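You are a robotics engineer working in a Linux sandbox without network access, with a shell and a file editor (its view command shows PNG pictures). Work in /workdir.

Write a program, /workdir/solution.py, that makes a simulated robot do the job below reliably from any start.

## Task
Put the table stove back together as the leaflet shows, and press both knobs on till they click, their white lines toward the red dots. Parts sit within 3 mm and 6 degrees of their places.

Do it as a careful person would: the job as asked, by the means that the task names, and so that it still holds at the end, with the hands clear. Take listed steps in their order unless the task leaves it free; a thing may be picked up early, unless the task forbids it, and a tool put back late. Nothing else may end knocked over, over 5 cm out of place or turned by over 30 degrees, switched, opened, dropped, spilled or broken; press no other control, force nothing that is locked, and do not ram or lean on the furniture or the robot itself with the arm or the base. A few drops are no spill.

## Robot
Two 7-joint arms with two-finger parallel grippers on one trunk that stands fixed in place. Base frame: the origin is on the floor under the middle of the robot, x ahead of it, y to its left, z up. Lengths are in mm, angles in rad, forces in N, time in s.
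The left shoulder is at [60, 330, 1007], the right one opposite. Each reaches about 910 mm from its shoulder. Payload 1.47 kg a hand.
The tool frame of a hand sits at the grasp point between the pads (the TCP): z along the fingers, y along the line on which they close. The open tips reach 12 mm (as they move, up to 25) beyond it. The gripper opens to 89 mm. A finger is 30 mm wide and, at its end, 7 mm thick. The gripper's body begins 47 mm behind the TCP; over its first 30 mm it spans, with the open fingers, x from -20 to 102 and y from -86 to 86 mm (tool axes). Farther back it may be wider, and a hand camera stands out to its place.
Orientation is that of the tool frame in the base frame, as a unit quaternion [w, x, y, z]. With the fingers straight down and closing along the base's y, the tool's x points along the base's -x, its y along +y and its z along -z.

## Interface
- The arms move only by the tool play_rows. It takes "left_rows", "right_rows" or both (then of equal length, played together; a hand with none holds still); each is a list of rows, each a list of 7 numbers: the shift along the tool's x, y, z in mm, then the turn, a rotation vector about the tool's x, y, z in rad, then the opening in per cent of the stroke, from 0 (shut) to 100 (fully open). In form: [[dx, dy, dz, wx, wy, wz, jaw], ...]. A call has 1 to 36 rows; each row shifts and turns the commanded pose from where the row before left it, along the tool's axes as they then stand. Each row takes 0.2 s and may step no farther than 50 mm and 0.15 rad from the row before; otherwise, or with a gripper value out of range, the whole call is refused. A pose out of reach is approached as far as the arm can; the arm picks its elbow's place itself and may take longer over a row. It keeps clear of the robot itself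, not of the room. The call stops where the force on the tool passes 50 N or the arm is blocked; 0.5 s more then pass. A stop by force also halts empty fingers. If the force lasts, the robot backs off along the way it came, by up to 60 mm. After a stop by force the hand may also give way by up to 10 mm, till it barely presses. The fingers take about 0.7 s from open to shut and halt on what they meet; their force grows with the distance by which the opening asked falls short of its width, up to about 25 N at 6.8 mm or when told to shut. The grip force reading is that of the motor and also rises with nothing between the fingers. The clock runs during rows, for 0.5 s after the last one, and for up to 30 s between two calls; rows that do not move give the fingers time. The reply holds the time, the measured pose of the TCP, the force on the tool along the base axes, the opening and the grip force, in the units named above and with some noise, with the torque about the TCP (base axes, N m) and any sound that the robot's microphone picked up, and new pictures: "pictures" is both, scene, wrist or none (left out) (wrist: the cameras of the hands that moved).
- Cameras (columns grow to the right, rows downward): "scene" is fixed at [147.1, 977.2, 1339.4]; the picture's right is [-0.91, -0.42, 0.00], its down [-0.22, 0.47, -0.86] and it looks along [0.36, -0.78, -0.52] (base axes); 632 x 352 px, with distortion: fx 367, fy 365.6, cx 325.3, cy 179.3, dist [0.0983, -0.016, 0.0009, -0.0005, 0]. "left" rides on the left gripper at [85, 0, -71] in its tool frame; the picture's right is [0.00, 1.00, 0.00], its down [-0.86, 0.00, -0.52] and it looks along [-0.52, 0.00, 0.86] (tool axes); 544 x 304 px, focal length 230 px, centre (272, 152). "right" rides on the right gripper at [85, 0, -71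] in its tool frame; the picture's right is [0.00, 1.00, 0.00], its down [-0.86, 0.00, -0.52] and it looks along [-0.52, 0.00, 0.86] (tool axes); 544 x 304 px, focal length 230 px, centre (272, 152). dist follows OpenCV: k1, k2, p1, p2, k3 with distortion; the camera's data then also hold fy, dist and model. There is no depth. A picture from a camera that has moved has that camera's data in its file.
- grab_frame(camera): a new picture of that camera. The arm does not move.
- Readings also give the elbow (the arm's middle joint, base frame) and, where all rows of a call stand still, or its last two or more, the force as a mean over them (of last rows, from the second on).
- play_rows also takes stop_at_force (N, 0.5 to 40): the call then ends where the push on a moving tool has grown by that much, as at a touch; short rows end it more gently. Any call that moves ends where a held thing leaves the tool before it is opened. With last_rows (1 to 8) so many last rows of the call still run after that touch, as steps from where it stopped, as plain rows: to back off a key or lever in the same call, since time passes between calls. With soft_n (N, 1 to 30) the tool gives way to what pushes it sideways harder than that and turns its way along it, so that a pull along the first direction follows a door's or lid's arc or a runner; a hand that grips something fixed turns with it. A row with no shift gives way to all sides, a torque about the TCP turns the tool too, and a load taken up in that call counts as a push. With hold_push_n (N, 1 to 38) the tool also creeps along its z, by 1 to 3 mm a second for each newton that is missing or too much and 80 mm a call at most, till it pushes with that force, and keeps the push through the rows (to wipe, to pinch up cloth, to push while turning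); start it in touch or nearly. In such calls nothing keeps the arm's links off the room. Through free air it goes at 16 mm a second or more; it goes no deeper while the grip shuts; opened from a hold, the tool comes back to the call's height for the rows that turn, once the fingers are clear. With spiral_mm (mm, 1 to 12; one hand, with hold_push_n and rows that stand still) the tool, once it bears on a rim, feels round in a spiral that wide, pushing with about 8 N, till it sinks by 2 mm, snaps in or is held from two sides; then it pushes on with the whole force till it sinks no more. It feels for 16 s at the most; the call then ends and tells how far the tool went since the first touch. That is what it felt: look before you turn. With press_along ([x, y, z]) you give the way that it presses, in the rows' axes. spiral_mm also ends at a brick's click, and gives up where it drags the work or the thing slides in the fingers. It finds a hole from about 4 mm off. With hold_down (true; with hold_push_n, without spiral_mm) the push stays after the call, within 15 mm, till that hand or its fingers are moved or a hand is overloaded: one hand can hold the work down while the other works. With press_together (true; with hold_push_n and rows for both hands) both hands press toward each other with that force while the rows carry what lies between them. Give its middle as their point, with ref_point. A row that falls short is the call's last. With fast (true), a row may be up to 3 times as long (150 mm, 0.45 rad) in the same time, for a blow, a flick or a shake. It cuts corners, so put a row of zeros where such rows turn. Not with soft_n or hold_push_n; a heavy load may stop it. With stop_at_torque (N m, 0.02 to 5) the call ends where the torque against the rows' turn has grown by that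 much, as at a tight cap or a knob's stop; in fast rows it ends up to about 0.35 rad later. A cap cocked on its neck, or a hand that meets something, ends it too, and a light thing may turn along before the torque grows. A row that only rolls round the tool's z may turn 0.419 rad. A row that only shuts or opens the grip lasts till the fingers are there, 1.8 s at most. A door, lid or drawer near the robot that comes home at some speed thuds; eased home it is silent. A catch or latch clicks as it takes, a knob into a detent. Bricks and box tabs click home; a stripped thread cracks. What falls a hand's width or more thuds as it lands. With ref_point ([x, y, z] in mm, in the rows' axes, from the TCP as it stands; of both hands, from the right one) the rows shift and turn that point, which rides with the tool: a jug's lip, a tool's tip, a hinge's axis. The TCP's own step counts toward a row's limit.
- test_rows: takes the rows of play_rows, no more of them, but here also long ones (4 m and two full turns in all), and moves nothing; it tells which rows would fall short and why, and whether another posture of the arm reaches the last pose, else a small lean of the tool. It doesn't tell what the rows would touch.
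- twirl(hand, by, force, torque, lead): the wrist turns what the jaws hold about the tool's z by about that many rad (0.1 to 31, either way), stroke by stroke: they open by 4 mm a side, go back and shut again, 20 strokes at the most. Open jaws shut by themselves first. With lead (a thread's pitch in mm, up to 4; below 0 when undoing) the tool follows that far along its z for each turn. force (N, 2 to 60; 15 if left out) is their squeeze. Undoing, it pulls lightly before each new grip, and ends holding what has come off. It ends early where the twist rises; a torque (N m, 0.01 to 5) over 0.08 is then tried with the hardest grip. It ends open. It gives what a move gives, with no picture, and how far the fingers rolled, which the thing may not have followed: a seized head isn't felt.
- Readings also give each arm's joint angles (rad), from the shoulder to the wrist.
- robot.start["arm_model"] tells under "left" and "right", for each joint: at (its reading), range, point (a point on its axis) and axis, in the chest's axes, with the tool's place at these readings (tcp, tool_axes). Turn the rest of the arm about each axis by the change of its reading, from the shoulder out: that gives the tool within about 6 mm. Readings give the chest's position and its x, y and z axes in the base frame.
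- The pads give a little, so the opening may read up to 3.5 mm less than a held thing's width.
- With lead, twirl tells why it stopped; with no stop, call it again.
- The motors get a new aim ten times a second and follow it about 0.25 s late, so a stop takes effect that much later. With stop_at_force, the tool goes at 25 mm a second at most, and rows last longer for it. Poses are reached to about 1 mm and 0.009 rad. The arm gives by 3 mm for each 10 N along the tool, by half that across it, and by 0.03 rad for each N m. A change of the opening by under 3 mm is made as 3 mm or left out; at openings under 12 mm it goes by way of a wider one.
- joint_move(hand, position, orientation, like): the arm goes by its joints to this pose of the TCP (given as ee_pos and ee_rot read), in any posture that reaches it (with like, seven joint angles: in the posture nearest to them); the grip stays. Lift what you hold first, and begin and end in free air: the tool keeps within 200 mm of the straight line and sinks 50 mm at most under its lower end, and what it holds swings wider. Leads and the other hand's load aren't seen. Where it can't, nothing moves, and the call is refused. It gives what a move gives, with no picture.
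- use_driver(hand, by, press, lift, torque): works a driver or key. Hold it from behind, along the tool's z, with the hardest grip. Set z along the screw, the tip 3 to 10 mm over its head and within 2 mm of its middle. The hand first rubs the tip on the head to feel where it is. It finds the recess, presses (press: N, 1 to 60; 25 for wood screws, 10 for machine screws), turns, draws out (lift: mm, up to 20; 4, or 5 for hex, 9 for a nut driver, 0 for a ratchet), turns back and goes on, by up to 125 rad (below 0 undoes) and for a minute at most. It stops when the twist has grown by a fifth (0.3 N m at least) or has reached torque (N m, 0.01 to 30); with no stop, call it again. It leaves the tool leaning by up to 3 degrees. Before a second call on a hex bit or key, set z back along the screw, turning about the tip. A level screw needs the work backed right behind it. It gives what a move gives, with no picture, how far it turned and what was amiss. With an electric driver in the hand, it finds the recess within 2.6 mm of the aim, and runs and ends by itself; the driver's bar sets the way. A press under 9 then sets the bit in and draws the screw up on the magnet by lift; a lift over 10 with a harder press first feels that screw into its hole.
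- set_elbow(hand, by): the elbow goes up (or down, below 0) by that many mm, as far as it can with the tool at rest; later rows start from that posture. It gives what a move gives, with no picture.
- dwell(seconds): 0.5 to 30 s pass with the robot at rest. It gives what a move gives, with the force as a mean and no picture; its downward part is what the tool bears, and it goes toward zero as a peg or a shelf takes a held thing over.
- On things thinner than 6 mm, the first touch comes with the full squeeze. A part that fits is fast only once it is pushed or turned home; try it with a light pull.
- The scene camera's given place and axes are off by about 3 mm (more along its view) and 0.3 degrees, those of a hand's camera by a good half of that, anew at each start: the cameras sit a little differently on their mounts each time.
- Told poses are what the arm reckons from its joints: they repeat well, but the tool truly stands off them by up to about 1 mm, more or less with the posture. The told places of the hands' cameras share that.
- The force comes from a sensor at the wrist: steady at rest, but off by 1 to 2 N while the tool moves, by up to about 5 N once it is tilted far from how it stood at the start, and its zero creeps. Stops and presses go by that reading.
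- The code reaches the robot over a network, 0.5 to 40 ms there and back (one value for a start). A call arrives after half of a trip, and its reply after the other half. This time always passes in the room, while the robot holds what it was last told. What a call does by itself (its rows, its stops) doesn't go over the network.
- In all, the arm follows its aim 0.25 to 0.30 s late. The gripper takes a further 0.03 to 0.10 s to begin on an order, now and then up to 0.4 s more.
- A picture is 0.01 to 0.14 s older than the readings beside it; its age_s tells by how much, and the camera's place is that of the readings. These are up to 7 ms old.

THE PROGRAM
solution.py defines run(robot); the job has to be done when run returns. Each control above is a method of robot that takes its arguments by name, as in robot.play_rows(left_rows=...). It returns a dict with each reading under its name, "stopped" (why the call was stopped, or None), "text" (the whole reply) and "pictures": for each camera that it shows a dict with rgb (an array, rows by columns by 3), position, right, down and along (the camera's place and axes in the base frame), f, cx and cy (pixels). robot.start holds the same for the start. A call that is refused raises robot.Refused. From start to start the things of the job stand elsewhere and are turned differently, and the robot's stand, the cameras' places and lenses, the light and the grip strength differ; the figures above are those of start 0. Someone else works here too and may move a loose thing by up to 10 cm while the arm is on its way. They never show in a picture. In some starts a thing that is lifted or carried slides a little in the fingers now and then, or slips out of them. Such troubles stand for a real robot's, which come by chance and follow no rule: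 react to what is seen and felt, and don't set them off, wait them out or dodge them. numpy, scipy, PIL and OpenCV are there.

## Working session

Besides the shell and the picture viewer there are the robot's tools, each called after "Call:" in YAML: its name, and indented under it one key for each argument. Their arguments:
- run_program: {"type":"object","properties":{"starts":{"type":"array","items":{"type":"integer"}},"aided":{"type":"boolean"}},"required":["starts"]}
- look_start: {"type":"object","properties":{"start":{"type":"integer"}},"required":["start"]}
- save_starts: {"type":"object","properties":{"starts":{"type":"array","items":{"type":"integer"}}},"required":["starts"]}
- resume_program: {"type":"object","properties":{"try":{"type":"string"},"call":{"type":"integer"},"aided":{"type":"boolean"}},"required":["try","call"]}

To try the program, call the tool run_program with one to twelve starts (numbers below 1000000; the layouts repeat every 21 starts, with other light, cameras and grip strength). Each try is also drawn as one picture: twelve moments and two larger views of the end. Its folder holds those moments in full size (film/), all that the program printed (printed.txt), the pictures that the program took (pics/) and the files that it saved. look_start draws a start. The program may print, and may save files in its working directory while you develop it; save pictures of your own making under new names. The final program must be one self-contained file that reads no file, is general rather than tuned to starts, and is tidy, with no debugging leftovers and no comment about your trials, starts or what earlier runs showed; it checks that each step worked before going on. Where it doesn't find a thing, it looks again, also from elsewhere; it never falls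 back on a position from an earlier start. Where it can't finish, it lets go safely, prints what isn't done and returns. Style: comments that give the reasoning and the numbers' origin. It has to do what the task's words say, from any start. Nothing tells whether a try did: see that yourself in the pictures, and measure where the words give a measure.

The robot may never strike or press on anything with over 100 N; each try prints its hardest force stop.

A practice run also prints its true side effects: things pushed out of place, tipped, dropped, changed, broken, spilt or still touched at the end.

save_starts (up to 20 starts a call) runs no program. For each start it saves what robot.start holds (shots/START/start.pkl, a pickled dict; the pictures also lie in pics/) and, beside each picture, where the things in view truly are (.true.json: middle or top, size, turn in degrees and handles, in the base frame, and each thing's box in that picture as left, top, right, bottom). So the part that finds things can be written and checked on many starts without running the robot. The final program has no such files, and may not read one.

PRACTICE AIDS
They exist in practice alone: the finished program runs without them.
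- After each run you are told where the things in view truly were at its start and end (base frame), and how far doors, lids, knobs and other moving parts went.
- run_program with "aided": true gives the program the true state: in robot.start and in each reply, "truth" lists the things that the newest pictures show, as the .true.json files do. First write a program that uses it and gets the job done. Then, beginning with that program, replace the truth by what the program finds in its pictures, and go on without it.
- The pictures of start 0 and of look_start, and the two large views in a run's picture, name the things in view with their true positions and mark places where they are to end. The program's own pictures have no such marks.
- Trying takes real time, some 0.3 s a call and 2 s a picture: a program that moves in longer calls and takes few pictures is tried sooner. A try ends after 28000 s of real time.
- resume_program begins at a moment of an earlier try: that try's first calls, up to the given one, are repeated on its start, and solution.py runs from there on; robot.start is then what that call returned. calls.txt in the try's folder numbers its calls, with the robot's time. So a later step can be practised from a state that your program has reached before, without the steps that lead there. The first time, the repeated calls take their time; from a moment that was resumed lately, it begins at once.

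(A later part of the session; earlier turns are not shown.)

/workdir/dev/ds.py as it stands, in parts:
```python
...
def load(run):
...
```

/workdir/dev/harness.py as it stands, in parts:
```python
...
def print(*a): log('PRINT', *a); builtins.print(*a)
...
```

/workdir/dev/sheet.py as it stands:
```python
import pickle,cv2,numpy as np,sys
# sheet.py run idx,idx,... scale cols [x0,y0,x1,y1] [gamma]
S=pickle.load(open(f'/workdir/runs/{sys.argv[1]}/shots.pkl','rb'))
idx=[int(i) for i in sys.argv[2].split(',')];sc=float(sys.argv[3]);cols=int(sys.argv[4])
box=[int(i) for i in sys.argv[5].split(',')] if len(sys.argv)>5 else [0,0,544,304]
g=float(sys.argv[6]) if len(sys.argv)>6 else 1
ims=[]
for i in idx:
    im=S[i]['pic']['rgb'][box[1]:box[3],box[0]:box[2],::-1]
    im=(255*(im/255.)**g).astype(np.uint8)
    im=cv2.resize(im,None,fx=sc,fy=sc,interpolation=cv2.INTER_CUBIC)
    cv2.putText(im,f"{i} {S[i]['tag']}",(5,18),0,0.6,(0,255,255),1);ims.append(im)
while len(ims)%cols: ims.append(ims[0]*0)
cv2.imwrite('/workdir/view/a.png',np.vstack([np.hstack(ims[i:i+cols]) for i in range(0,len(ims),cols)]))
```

```bash
cd /workdir; grep -v "scan\|see #" runs/023_start8/log.txt | sed 's/np.float64//g; s/Pose(p=array//' | sed -E 's/([0-9]\.[0-9])[0-9]+/\1/g' | cut -c1-170
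```

```text
[  7    19] stove [587.4 -49.8 812.3] 0.1 mount [-0.3  1.4  2.2] [[651.0, -50.0, 783.0]]
[ 12    30] stove [587.2 -50.  812.1] -0.0 mount [ 0.1  1.1 -0.6] [[651.0, -50.0, 783.0]]
[ 24    72] plan large burner cup [443.2 132.  740.1] left cost 0 w 56 out 0 tilt 0 yaw -30>-30
[ 32    93] A ([450.2,  37.2, 929.7]), yaw=(-90.0), tilt=(90.2), roll=(2.5e-14)) [  28.1   18.8  -21.6  136.4   99.9   93.  -153.3]
[ 33    98] B ([448.1, -82.8, 928.6]), yaw=(90.2), tilt=(89.9), roll=(-1.2e-14)) [ 108.   -59.  -102.3  140.1   55.3   41.3 -140.6]
[ 35   102] stop None [ 0.4 -0.3  0.3]
[ 36   104] width large burner cup 33.6 [-0.1, 0.2, 0.0]
[ 39   110] width 33.6 [0.7, 0.3, -0.4]
[ 40   114]    ! play_rows ['right hand out of reach, approached as far as the arm can: row 15 (row 15: joint 1 at its end (1 is at the shoulder); short by 7.0 mm and 0.0
[ 41   117]    ! play_rows ['right hand out of reach, approached as far as the arm can: row 15 (row 15: joint 1 at its end (1 is at the shoulder); short by 4.0 mm and 0.0
[ 42   119]    ! play_rows ['right hand out of reach, approached as far as the arm can: row 7 (row 7: joint 1 at its end (1 is at the shoulder); short by 3.0 mm and 0.0 r
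[ 43   121] down [  4.5  -7.2 101.2]
[ 44   122]    ! play_rows ['heard: thud']
[ 45   123]    ! play_rows ['right hand out of reach, approached as far as the arm can: row 1 (row 1: joint 1 at its end (1 is at the shoulder); short by 8.0 mm and 0.0 r
[ 46   123] (array([447., 121., 740.]), 140.0, 180)
[ 47   126]    ! play_rows ['right hand out of reach, approached as far as the arm can: row 10 (row 10: joint 1 at its end (1 is at the shoulder); short by 4.0 mm and 0.0
[ 57   158] plan small burner cup [451.5 -94.  740.1] left cost 0 w 44 out 0 tilt 0 yaw -45>-45
[ 64   174] A ([450.2,  38. , 930.2]), yaw=(-90.1), tilt=(89.8), roll=(-0.2)) [-74.8 113.4  75.9 140.2 -46.1  25.6 -67.3]
[ 65   178] B ([448.6, -83.9, 927.9]), yaw=(90.0), tilt=(90.0), roll=(0.2)) [ 102.9  -80.4  -99.6  143.2   25.1   27.9 -119.6]
[ 67   183] stop None [ 0.2 -1.1  0.7]
[ 68   184] width small burner cup 25.2 [0.6, -0.8, 0.1]
[ 72   194] width 25.2 [0.5, 0.2, -0.2]
[ 74   202] down [0.4 0.3 1.2]
[ 77   204] (array([450., -95., 740.]), 123.0, 180)
[ 84   216] plan large burner ring [463.8  48.3 740.1] left cost 10 w 58 out 0 tilt 5 yaw -30>-30
[ 91   232] A ([449.6,  29.8, 929.5]), yaw=(-89.5), tilt=(95.1), roll=(0.4)) [   8.1   21.2   -0.4  135.5   99.5   91.8 -157.4]
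[ 92   236] B ([451.7, -89.5, 931.4]), yaw=(89.8), tilt=(90.0), roll=(-0.1)) [ 103.3  -73.4  -99.2  142.1   36.4   31.8 -127.7]
[ 94   241] stop None [ 0.2 -0.7  0.2]
[ 95   242] width large burner ring 38.1 [-1.6, -0.1, 0.0]
[ 99   250] width 37.4 [0.2, 0.1, 0.2]
[101   257] down [-0.3 -0.4  0.7]
[104   259] (array([462.,  47., 740.]), 223.0, 180)
[111   276] plan small burner ring [ 478.3 -246.2  740.1] right cost 27 w 46 out 0 tilt 25 yaw 0>0
[118   292]    ! play_rows ['the right wrist leant on something, up to 34 N', 'stops so far: 1', 'stopped in row 24 (right hand): the arm was blocked; the commanded pose 
[118   292] A ([449., -48., 931.]), yaw=(84.4), tilt=(108.7), roll=(0.4)) [ 140.4  -81.7 -131.4  117.  -108.6  -59.4    5.2]
[119   297]    ! play_rows ['stops so far: 1']
[119   297] B ([449.8,  90.2, 929.3]), yaw=(-90.0), tilt=(90.0), roll=(0.0)) [ 103.3  -72.8  -99.5  142.2   36.6   32.3 -127.7]
[121   301]    ! play_rows ['stops so far: 1']
[121   301] stop None [0.  1.1 0.9]
[122   302]    ! play_rows ['stops so far: 1']
[122   302] width small burner ring 0.0 [-2.1, -4.1, 1.3]
[123   303]    ! play_rows ['heard: thud', 'stops so far: 1']
[124   304]    ! play_rows ['the right wrist leant on something, up to 38 N', 'heard: thud, thud', 'stops so far: 2', 'stopped in row 2 (right hand): the arm was blocked 
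[125   308]    ! joint_move ['the right forearm leant on something, up to 10 N', 'stops so far: 2']
[126   308]    ! play_rows ['stops so far: 2']
[126   308] width 0.0 [-2.0, -4.1, 1.6]
[127   311]    ! play_rows ['stops so far: 3, the hardest at 50 N', 'stopped in row 8 (right hand): the force on the tool passed its limit at 50 N (the readings are from 
[128   312]    ! play_rows ['stops so far: 3, the hardest at 50 N']
[128   312] down [ -2.  153.5 142. ]
[129   318]    ! play_rows ['stops so far: 3, the hardest at 50 N']
[130   319]    ! play_rows ['stops so far: 3, the hardest at 50 N']
[131   319] (array([471.,   6., 742.]), -24.0, 8)
[132   324]    ! play_rows ['stops so far: 3, the hardest at 50 N']
[133   327]    ! play_rows ['left hand out of reach, approached as far as the arm can: row 8 (row 8: joint 1 at its end (1 is at the shoulder); short by 3.0 mm and 0.0 ra
[134   332]    ! play_rows ['stops so far: 3, the hardest at 50 N']
[135   335]    ! joint_move ['stops so far: 3, the hardest at 50 N']
[136   342]    ! play_rows ['stops so far: 3, the hardest at 50 N']
[137   343]    ! play_rows ['stops so far: 3, the hardest at 50 N']
[139   344]    ! play_rows ['stops so far: 3, the hardest at 50 N']
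[140   346]    ! play_rows ['stops so far: 3, the hardest at 50 N']
[141   353]    ! play_rows ['stops so far: 3, the hardest at 50 N']
[142   359]    ! play_rows ['stops so far: 3, the hardest at 50 N']
[144   366]    ! play_rows ['stops so far: 3, the hardest at 50 N']
[144   366] plan large burner cap [ 470.9 -161.2  740.1] left cost 13 w 44 out 0 tilt 10 yaw -30>-30
[145   372]    ! play_rows ['stops so far: 3, the hardest at 50 N']
[147   375]    ! play_rows ['stops so far: 3, the hardest at 50 N']
[149   376]    ! play_rows ['stops so far: 3, the hardest at 50 N']
[150   378]    ! play_rows ['stops so far: 3, the hardest at 50 N']
[151   383]    ! play_rows ['stops so far: 3, the hardest at 50 N']
[151   383] A ([450.1,  35.1, 929.5]), yaw=(-89.9), tilt=(100.2), roll=(0.1)) [-14.7  58.9  24.6 115.  -93.  -79.6   9.1]
[152   388]    ! play_rows ['stops so far: 3, the hardest at 50 N']
[152   388] B ([450.3, -89.2, 931.8]), yaw=(90.0), tilt=(90.0), roll=(0.0)) [ 118.7  -35.1 -115.9  137.6   73.5   63.3 -150. ]
[154   392]    ! play_rows ['stops so far: 3, the hardest at 50 N']
[154   392] stop None [ 0.2 -0.   0.8]
[155   393]    ! play_rows ['stops so far: 3, the hardest at 50 N']
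[155   393] width large burner cap 16.4 [0.9, 0.0, -0.1]
[156   394]    ! play_rows ['stops so far: 3, the hardest at 50 N']
[157   399]    ! play_rows ['stops so far: 3, the hardest at 50 N']
[158   404]    ! joint_move ['stops so far: 3, the hardest at 50 N']
[159   404]    ! play_rows ['stops so far: 3, the hardest at 50 N']
[159   404] width 16.4 [0.4, -0.1, 0.1]
[160   410]    ! play_rows ['stops so far: 3, the hardest at 50 N']
[161   412]    ! play_rows ['stops so far: 3, the hardest at 50 N']
[161   412] down [ 0.1 -0.4 -0. ]
[162   413]    ! play_rows ['stops so far: 3, the hardest at 50 N']
[163   414]    ! play_rows ['stops so far: 3, the hardest at 50 N']
[164   414] (array([ 469., -162.,  740.]), 5.0, 180)
[165   417]    ! play_rows ['stops so far: 3, the hardest at 50 N']
[166   418]    ! play_rows ['stops so far: 3, the hardest at 50 N']
[168   421]    ! play_rows ['stops so far: 3, the hardest at 50 N']
[170   424]    ! play_rows ['stops so far: 3, the hardest at 50 N']
[171   426]    ! joint_move ['stops so far: 3, the hardest at 50 N']
[171   426] plan small burner cap [432.3 -27.4 740.1] left cost 0 w 32 out 0 tilt 0 yaw -45>-45
[172   431]    ! play_rows ['stops so far: 3, the hardest at 50 N']
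[174   436]    ! play_rows ['stops so far: 3, the hardest at 50 N']
[175   440]    ! play_rows ['stops so far: 3, the hardest at 50 N']
[176   440] plan knob [458.9 284.5 740.1] left cost 5 w 13 out 0 tilt 0 yaw 35>35
[177   448]    ! play_rows ['stops so far: 3, the hardest at 50 N']
[178   451]    ! play_rows ['stops so far: 3, the hardest at 50 N']
[180   454]    ! play_rows ['stops so far: 3, the hardest at 50 N']
[182   455]    ! play_rows ['stops so far: 3, the hardest at 50 N']
[183   457]    ! play_rows ['stops so far: 3, the hardest at 50 N']
[184   463]    ! play_rows ['stops so far: 3, the hardest at 50 N']
[184   463] A ([449.8,  34.4, 929. ]), yaw=(-89.9), tilt=(90.0), roll=(0.0)) [ 106.8 -108.5 -104.1  141.3  -37.6   21.5  -73.9]
[185   467]    ! play_rows ['stops so far: 3, the hardest at 50 N']
[185   467] B ([452. , -88.5, 930.6]), yaw=(89.9), tilt=(89.9), roll=(0.0)) [ 103.5  -74.   -99.4  142.    35.5   31.5 -127. ]
[187   472]    ! play_rows ['stops so far: 3, the hardest at 50 N']
[187   472] stop None [-0.6 -0.8  0.7]
[188   472]    ! play_rows ['stops so far: 3, the hardest at 50 N']
[188   472] width knob 36.0 [1.6, -0.6, 0.5]
[189   473]    ! play_rows ['stops so far: 3, the hardest at 50 N']
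[190   478]    ! play_rows ['stops so far: 3, the hardest at 50 N']
[191   480]    ! joint_move ['stops so far: 3, the hardest at 50 N']
[192   480]    ! play_rows ['stops so far: 3, the hardest at 50 N']
[192   480] width 36.0 [0.7, 0.0, 0.0]
[193   483]    ! play_rows ['right hand out of reach, approached as far as the arm can: row 11 (row 11: joint 1 at its end (1 is at the shoulder); short by 16.0 mm and 0.
[194   484]    ! play_rows ['right hand out of reach, approached as far as the arm can: row 2 (row 2: joint 1 at its end (1 is at the shoulder); short by 3.0 mm and 0.0 r
[195   492]    ! play_rows ['stops so far: 3, the hardest at 50 N']
[196   495]    ! play_rows ['right hand out of reach, approached as far as the arm can: row 14 (row 14: joint 1 at its end (1 is at the shoulder); short by 4.0 mm and 0.0
[196   495] down [ 47.3 -97.1 133.6]
[197   496]    ! play_rows ['stops so far: 3, the hardest at 50 N']
[198   497]    ! play_rows ['right hand out of reach, approached as far as the arm can: row 1 (row 1: joint 1 at its end (1 is at the shoulder); short by 6.0 mm and 0.0 r
[199   497] (array([421., 187., 740.]), 91.0, 123)
[200   498]    ! play_rows ['right hand out of reach, approached as far as the arm can: row 2 (row 2: joint 1 at its end (1 is at the shoulder); short by 15.0 mm and 0.0 
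[201   504]    ! play_rows ['stops so far: 3, the hardest at 50 N']
[202   506]    ! joint_move ['stops so far: 3, the hardest at 50 N']
[203   513]    ! play_rows ['stops so far: 3, the hardest at 50 N']
[204   514]    ! play_rows ['stops so far: 3, the hardest at 50 N']
[206   516]    ! play_rows ['stops so far: 3, the hardest at 50 N']
[207   522]    ! play_rows ['stops so far: 3, the hardest at 50 N']
[208   528]    ! play_rows ['stops so far: 3, the hardest at 50 N']
[210   534]    ! play_rows ['stops so far: 3, the hardest at 50 N']
[210   534] PRINT The stove is together, and both knobs have clicked.
[211   535]    ! play_rows ['stops so far: 3, the hardest at 50 N']
[212   537]    ! play_rows ['stops so far: 3, the hardest at 50 N']
[212   537] cpu 32.1
```

```bash
cd /workdir; python - <<'E'
import pickle
S=pickle.load(open('runs/023_start8/shots.pkl','rb'))
print([(i,s['tag'].split(' ',1)[0].split('.')[-1][:6]+' '+s['tag'].split(' ',1)[1].replace('burner ','')) for i,s in enumerate(S) if i>7])
E
python dev/sheet.py 023_start8 12,13,18,19,24,25,36,37,45,46,11,17 1.5 4 150,50,390,260 0.7
```

```text
[(8, 'look_d '), (9, 'recogn large cup'), (10, 'recogn large cup'), (11, '_assem large cup'), (12, '_assem large cup'), (13, 'look_d large cup'), (14, 'look_d large cup'), (15, 'recogn small cup'), (16, 'recogn small cup'), (17, '_assem small cup'), (18, '_assem small cup'), (19, 'look_d small cup'), (20, 'look_d small cup'), (21, 'recogn large ring'), (22, 'recogn large ring'), (23, '_assem large ring'), (24, '_assem large ring'), (25, 'look_d large ring'), (26, 'look_d large ring'), (27, 'recogn small ring'), (28, 'recogn small ring'), (29, '_assem small ring'), (30, '_assem small ring'), (31, 'look_d small ring'), (32, 'look_d small ring'), (33, 'recogn large cap'),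 (34, 'recogn large cap'), (35, '_assem large cap'), (36, '_assem large cap'), (37, 'look_d large cap'), (38, 'look_d large cap'), (39, 'recogn small cap'), (40, 'look_d small cap'), (41, 'recogn knob'), (42, 'recogn knob'), (43, '_assem knob'), (44, '_assem knob'), (45, 'look_d knob'), (46, 'look_d knob')]
```

View /workdir/view/a.png

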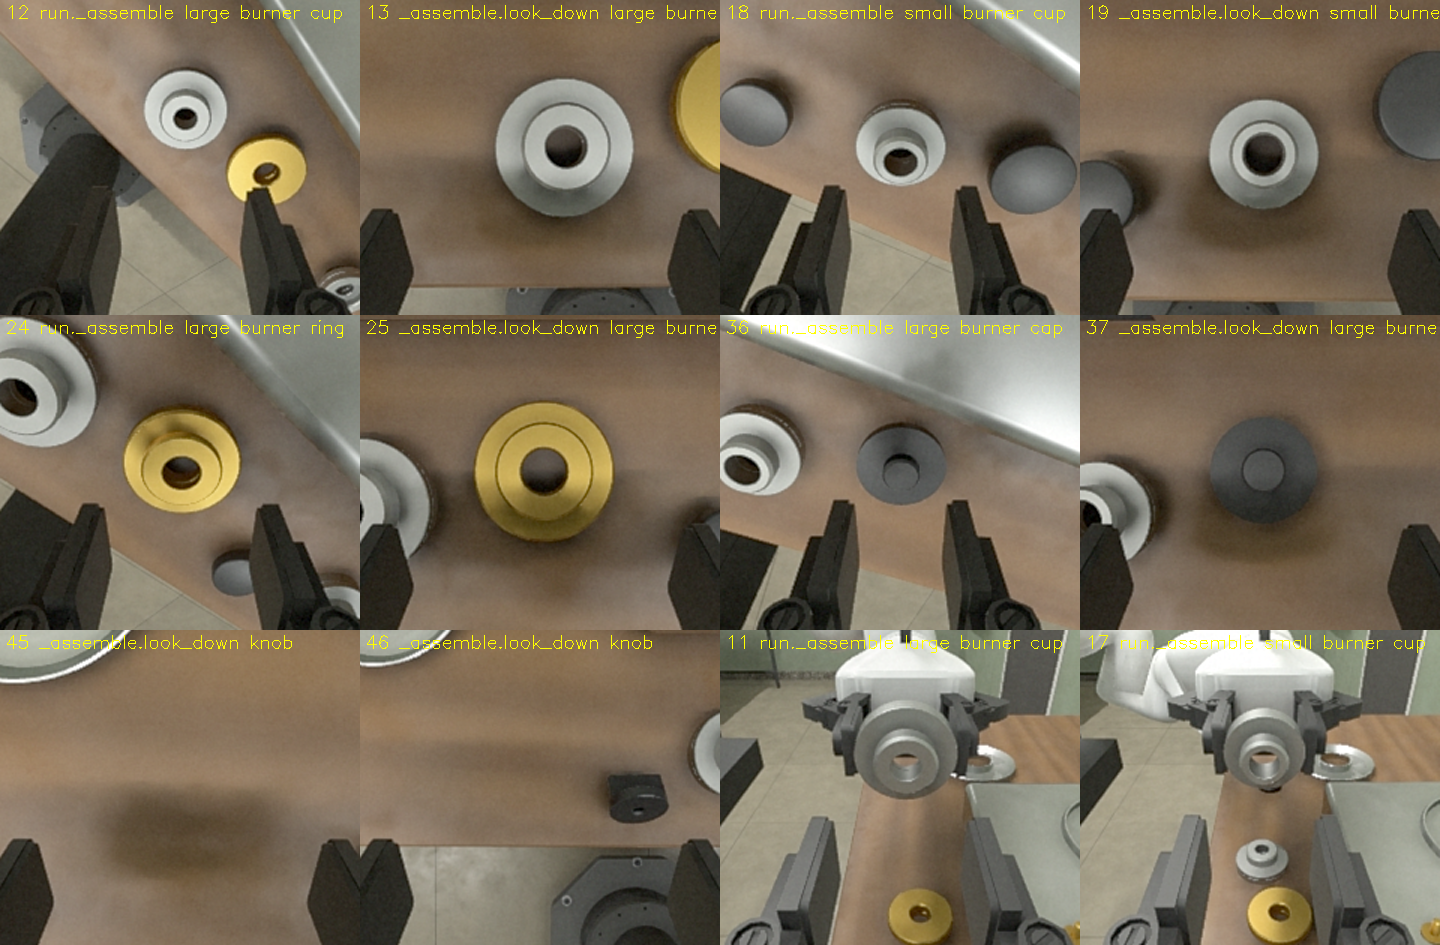

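```bash
cd /workdir; ls; ls dev runs; wc -l dev/main.py dev/harness.py; sed -n 1,330p dev/main.py
```

```text
__pycache__
dev
pics
runs
shots
solution.py
start0
view
dev:
a1.py
ba.py
build.sh
dropstats.py
ds.py
e1.py
e2.py
e3.py
e4.py
e5.py
e6.py
e7.py
f1.py
f2.py
f3.py
harness.py
main.py
main_v1.py
main_v2.py
rad.py
sheet.py
sum.py
t1.py
t2.py
t3.py
t4.py
t5.py
t6.py
t7.py
t8.py
tab.py
vis.py
xlib.py

runs:
003_start0
004_start0
005_start0
006_start0
007_start0
008_start0
008_start17
008_start5
009_start0
010_start0
011_start1
011_start10
011_start2
011_start3
011_start4
011_start6
012_start0
013_start5
014_start1
014_start4
015_start10
015_start11
015_start12
015_start13
015_start14
015_start15
015_start4
015_start7
015_start8
015_start9
016_start15
017_start15
018_start12
019_start12
020_start12
020_start15
020_start16
020_start17
020_start18
020_start19
020_start20
020_start21
020_start23
020_start24
020_start26
020_start27
021_start26
021_start28
021_start30
021_start31
022_start11
022_start17
022_start23
022_start26
022_start32
022_start33
022_start34
022_start35
022_start36
022_start4
023_start8
  997 dev/main.py
   91 dev/harness.py
 1088 total
"""Put the two-burner table stove back together, as its leaflet shows.

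The order is drip dishes, burner cups, burner rings, burner caps, pan supports (arms on the
diagonals) and knobs (white lines toward the red dots, pressed till they click).

Everything is found with the hand cameras, by laying a wire model of its edges over the picture.
Each part is looked at before it is gripped, again in the hand beside its seat, is felt into
place, and is looked at once more after it has been let go.

Lengths are in mm, angles in degrees, forces in N. A part's place is the middle of its foot.
"""
import itertools
from contextlib import suppress
from dataclasses import dataclass, replace

import cv2
import numpy as np
from scipy.ndimage import maximum_filter
from scipy.optimize import least_squares
from scipy.spatial.transform import Rotation

X, Y, Z = np.eye(3)


class Trouble(Exception):
    """The job cannot go on."""


class Setback(Exception):
    """This attempt with a part has failed; another may succeed."""


# ---------------------------------------------------------------------------------- geometry

def rot_z(yaw):
    return Rotation.from_euler('z', yaw, degrees=True).as_matrix()


def wrap(angle, period=360):
    return (angle + period / 2) % period - period / 2


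def apart(a, b):
    """Level distance."""
    return np.linalg.norm((a - b)[..., :2], axis=-1)


@dataclass(frozen=True)
class Pose:
    """A pose of the tool. With all angles 0 the fingers point down, with the camera on the side
    away from the robot. Tilt swings the finger tips toward the camera's side; roll raises one
    finger over the other."""
    p: np.ndarray
    yaw: float
    tilt: float
    roll: float = 0

    @classmethod
    def of(cls, p, axes, near):
        """Of all yaws that are whole turns apart, this takes the one near the given."""
        yaw, roll, dip = Rotation.from_matrix(axes * [1, -1, -1]).as_euler('ZXY', degrees=True)
        return cls(p, near + wrap(yaw - near), -dip, roll)

    @property
    def angles(self):
        return np.array([self.yaw, self.tilt, self.roll])

    @property
    def axes(self):
        return Rotation.from_euler('ZXY', [self.yaw, self.roll, -self.tilt], degrees=True).as_matrix() * [1, -1, -1]

    def moved(self, step):
        return replace(self, p=self.p + step)

    def up(self, step):
        return self.moved(step * Z)

    def at_least(self, z):
        return self.up(max(0, z - self.p[2]))

    def toward(self, end, step, turn):
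        """The poses on the straight way to another, at most so many mm and degrees apart."""
        shift, swing = end.p - self.p, end.angles - self.angles
        count = int(max(np.linalg.norm(shift) / step, np.linalg.norm(swing) / turn)) + 1
        return [Pose(self.p + k / count * shift, *(self.angles + k / count * swing)) for k in range(1, count + 1)]


# ------------------------------------------------------------------------------- wire models
# An outline has one row for each sample on an edge: its point, its tangent, and the normal of
# a face that must be turned to the camera for the edge to show (zero: it always shows).

def circle(radius, z, facing=0, centre=(0, 0)):
    """facing 1 keeps the arc on the camera's side, -1 the arc beyond."""
    angle = np.linspace(0, 2 * np.pi, int(16 + 1.2 * radius), endpoint=False)
    out = np.c_[np.cos(angle), np.sin(angle), 0 * angle]
    return np.stack([radius * out + [*centre, z], np.cross(Z, out), facing * out], axis=1)


def line(a, b, facing=(0, 0, 0), gap=2):
    a, b = np.array(a, float), np.array(b, float)
    length = np.linalg.norm(b - a)
    return np.array([[p, (b - a) / length, facing] for p in np.linspace(a, b, int(2 + length / gap))])


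def joined(*outlines):
    return np.vstack(outlines)


def mirrored(outline):
    return joined(outline, outline * [1, -1, 1])


def shifted(outline, step):
    return outline + [step, 0 * Z, 0 * Z]


def rectangle(x0, x1, half, z):
    return joined(mirrored(line((x0 + 1, half, z), (x1 - 1, half, z))),
                  *(line((x, 1 - half, z), (x, half - 1, z)) for x in (x0, x1)))


# ------------------------------------------------------------------- the stove and its parts
# All sizes were measured on close pictures of the things. The stove's frame has its origin on
# the top, midway between the red dots, and its x axis from the spindles toward the dots.

STOVE_HEIGHT = 72
STOVE_MIDDLE, STOVE_HALF = np.array([57, 0]), np.array([126, 235])
BURNER = np.array([75, 128, 0])     # the large one; the small one is its mirror image
SPINDLE = np.array([-27, 36, 0])
PEG_HEIGHT = 14                     # of the burner seats and the spindles alike

LARGE_SEAT, SMALL_SEAT = (joined(circle(bore, 13.7), circle(23.7, 12.7)) for bore in (17.7, 13.7))
WASHER_AND_DOT = joined(circle(7.8, 0, 1), circle(7.8, 1.5, -1), circle(3.25, 0, centre=(27, 0)))
PANEL = mirrored(shifted(WASHER_AND_DOT, SPINDLE))
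STOVE = joined(PANEL, shifted(LARGE_SEAT, BURNER), shifted(SMALL_SEAT, BURNER * [1, -1, 1]),
               mirrored(shifted(joined(circle(68.5, 6, 1), circle(66.3, 6.3, -1)), BURNER)))


@dataclass(frozen=True)
class Grip:
    width: float
    low: float          # height of the finger tips over the part's foot
    every: int = 15     # step between the yaws from which the part can be taken so
    out: float = 0      # distance from the part's axis, away from the camera's side
    cost: float = 0


@dataclass(frozen=True, eq=False)
class Kind:
    name: str
    radius: float
    height: float
    circles: np.ndarray     # the edges that look alike at any yaw
    colour: str
    face: tuple             # radius and height of a circle on which that colour shows
    least: float            # the least match of the edges that counts as seeing it
    grips: tuple
    level: float            # height of its foot over the stove's top when it is in place
    entry: float            # the same where it would stand on the rim of its seat
    marks: np.ndarray = None    # the edges that show its yaw
    period: int = 15        # the turn after which it fits again (round parts: any step)
    yaw: float = 0          # its yaw on the stove

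    @property
    def outline(self):
        return self.circles if self.round else joined(self.circles, self.marks)

    @property
    def round(self):
        return self.marks is None


def cup(size, radius):
    edges = joined(circle(radius - 0.2, 23.8), circle(radius - 7.5, 24), circle(7.8, 17))
    return Kind(f'{size} burner cup', radius, 24, edges, 'steel', (radius - 4, 24), 0.7,
                (Grip(2 * radius, 13.5),), level=2, entry=14)


def ring(size, radius):
    edges = joined(circle(radius - 1, 15.5), circle(10.2, 15.7))
    return Kind(f'{size} burner ring', radius, 16, edges, 'brass', (radius - 8, 16), 0.7,
                (Grip(2 * radius, 7.5),), level=20, entry=26)


def cap(size, radius):
    edges = joined(circle(radius, 14, -1), circle(radius - 1, 14.5, 1), circle(radius, 7, 1))
    return Kind(f'{size} burner cap', radius, 16, edges, 'black', (radius / 2, 15), 0.62,
                (Grip(2 * radius, 8),), level=29, entry=36)


# Cups, rings and caps stand on a narrow spigot. The tips stop 1 to 1.5 mm above the underside
# of the wide body, so that they stay off the part beneath when the spigot goes home.
LARGE_CUP, SMALL_CUP = cup('large', 28), cup('small', 22)
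LARGE_RING, SMALL_RING = ring('large', 29), ring('small', 23)
LARGE_CAP, SMALL_CAP = cap('large', 22), cap('small', 16)

# A dish is wider than the gripper opens, so it is taken by the collar round its hole.
DISH_RIM = joined(circle(63.8, 8), circle(54.8, 1))
DISH = Kind('drip dish', 64, 13, joined(DISH_RIM, circle(25.3, 12.5)),
            'steel', (42, 1), 0.65, (Grip(55, 3),), level=0, entry=14)

# A pan support is taken by one of its four arms; the nearer to the middle, the less it sags.
ARM = mirrored(joined(line((27, 2.4, 58), (75, 2.4, 58), -Y, 4), line((27, 2.4, 48), (66, 2.4, 48), Y, 4)))
SUPPORT = Kind('pan support', 78, 58,
               joined(circle(77.8, 7.5, -1), circle(77.8, 0, 1), circle(72, 7.5, 1), circle(72, 0, -1)),
               'black', (75, 7), 0.5, (Grip(5, 38, 90, out=46), Grip(5, 38, 90, out=60, cost=5)),
               level=0, entry=6, marks=joined(*(ARM @ rot_z(a).T for a in (0, 90, 180, 270))),
               period=90, yaw=45)

# A knob is best taken by its bar, which squares it to the fingers. Where there is no room for
# that, its flat disc can be taken from any side. Its x axis runs along the white line.
KNOB = Kind('knob', 18, 24, joined(circle(18, 6.5, -1), circle(18, 0.3, 1)), 'black', (13, 7), 0.48,
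            (Grip(13, 8.5, 180), Grip(36, 1.8, cost=25)), level=3, entry=14,
            marks=joined(rectangle(-16, 16, 5.8, 23), rectangle(3, 16, 1.75, 24)), period=360)


@dataclass(frozen=True, eq=False)
class Step:
    kind: Kind
    side: int           # 1 left (the large burner), -1 right
    seat: np.ndarray    # edges that are concentric with the place, in the stove's heights

    @property
    def name(self):
        return f"{self.kind.name} on the {'left' if self.side > 0 else 'right'}"

    @property
    def place(self):
        return (SPINDLE if self.kind is KNOB else BURNER) * [1, self.side, 1] + self.kind.level * Z


def seated(kind):
    return shifted(kind.outline, kind.level * Z)


STEPS = (Step(DISH, 1, LARGE_SEAT), Step(DISH, -1, SMALL_SEAT),
         Step(LARGE_CUP, 1, LARGE_SEAT), Step(SMALL_CUP, -1, SMALL_SEAT),
         Step(LARGE_RING, 1, seated(LARGE_CUP)), Step(SMALL_RING, -1, seated(SMALL_CUP)),
         Step(LARGE_CAP, 1, seated(LARGE_RING)), Step(SMALL_CAP, -1, seated(SMALL_RING)),
         Step(SUPPORT, 1, DISH_RIM), Step(SUPPORT, -1, DISH_RIM),
         Step(KNOB, 1, WASHER_AND_DOT), Step(KNOB, -1, WASHER_AND_DOT))


@dataclass(frozen=True, eq=False)
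class Thing:
    kind: Kind
    p: np.ndarray
    yaw: float


# ---------------------------------------------------------------------------------- the hand

FULL_OPENING = 89
CAMERA = np.array([85., 0, -71])    # its nominal place in the tool frame
CAMERA_TILT = 31                    # with this tilt of the tool it looks straight down
REST_JOINTS = np.radians([-20, -40, 0, 138, 0, 72, -20])    # at Hand.rest, with the elbow on top


def tip(opening):
    """How far the finger tips reach beyond the TCP: they swing on links 53.8 mm long."""
    return np.sqrt(53.8 ** 2 - ((opening - 19) / 2) ** 2) - 28.3


def finger_outline(opening):
    """The edges of both pads that stand out against the background, in the tool frame."""
    y, z = opening / 2 + 1, tip(opening) - 0.5
    return mirrored(joined(line((14, y + 7.3, z - 2), (14, y + 7.3, z - 12), gap=1.5),
                           line((14, y + 3, z), (14, y + 5.5, z), gap=0.4),
                           line((9, y, z), (-9, y, z)),
                           line((-14, y, z - 4), (-14, y, z - 26), gap=3)))


def finger_hull(opening):
    """Points round one finger, up to its first joint, in the tool frame."""
    return np.array([(x, opening / 2 + y, tip(opening) - back)
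                     for back, outer in ((0, 8.5), (9, 14), (45, 20))
                     for y in (0, outer) for x in (-15, 0, 15)])


def link_hull(opening):
    """Points round the links that carry one finger, in the tool frame."""
    return np.array([(x, opening / 2 + y, tip(opening) - back)
                     for back, y in ((38, 0), (38, 26), (70, 5), (70, 45)) for x in (-14, 14)])


def hand_hull(opening):
    """Points on everything of the hand that may touch something, in the tool frame."""
    joint, knuckle = [opening / 2 + 20, tip(opening) - 45], [54 + 0.39 * opening, -36 - 0.3 * opening]
    link = [(x, y, z) for y, z in np.linspace(joint, knuckle, 4) for x in (-10, 10)]
    palm = [(x, y, -46) for x in (-22, 22) for y in (0, 25, 50)]
    body = [(-60, y, z) for y in (0, 35) for z in (-82, -150)]
    camera = [(73, 13, -72), (93, 13, -63), (111, 13, -85)]
    return mirrored(np.vstack([finger_hull(opening), link, palm, body, camera]))


def slide(direction):
    return np.r_[direction, 0, 0, 0]


def spin(axis):
    return np.r_[0, 0, 0, np.radians(axis)]


class Picture:
    """A picture of a hand camera, and the means to lay outlines over it."""

    def __init__(self, shot, origin):
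        self.rgb = shot['rgb'].astype(np.float32)
        self.origin = origin
        self.axes = np.array([shot['right'], shot['down'], shot['along']]).T
        self.focal = shot['f']
        self.centre = np.array([shot['cx'], shot['cy']]) - 0.5     # pixels count from their middles
        soft = cv2.GaussianBlur(self.rgb, (0, 0), 0.6)
        gx, gy = (cv2.Scharr(soft, -1, *order, scale=1 / 32) for order in ((1, 0), (0, 1)))
        xx, yy, xy = (gx * gx).mean(2), (gy * gy).mean(2), (gx * gy).mean(2)
        self.tensor = np.dstack([xx, yy, xy])
        # The direction of the edges, as a doubled angle, at equal weight for every edge that
        # rises over the grain: glare, shadow and colour cast then make little difference.
        grain = 1 + 0.02 * soft.mean(2)
        self.edges = np.dstack([xx - yy, 2 * xy]) / (xx + yy + grain ** 2)[..., None]
        self.blurred = cv2.GaussianBlur(self.edges, (0, 0), 0.9)
        self.clear = np.pad(np.ones(np.array(xx.shape) - 4, np.float32), 2)

    def project(self, points):
        local = (points - self.origin) @ self.axes
        return self.focal * local[..., :2] / np.maximum(local[..., 2:], 1) + self.centre

    def cast(self, pixels, z):
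        """Where the rays through the pixels meet the level z."""
        flat = (pixels - self.centre) / self.focal
```

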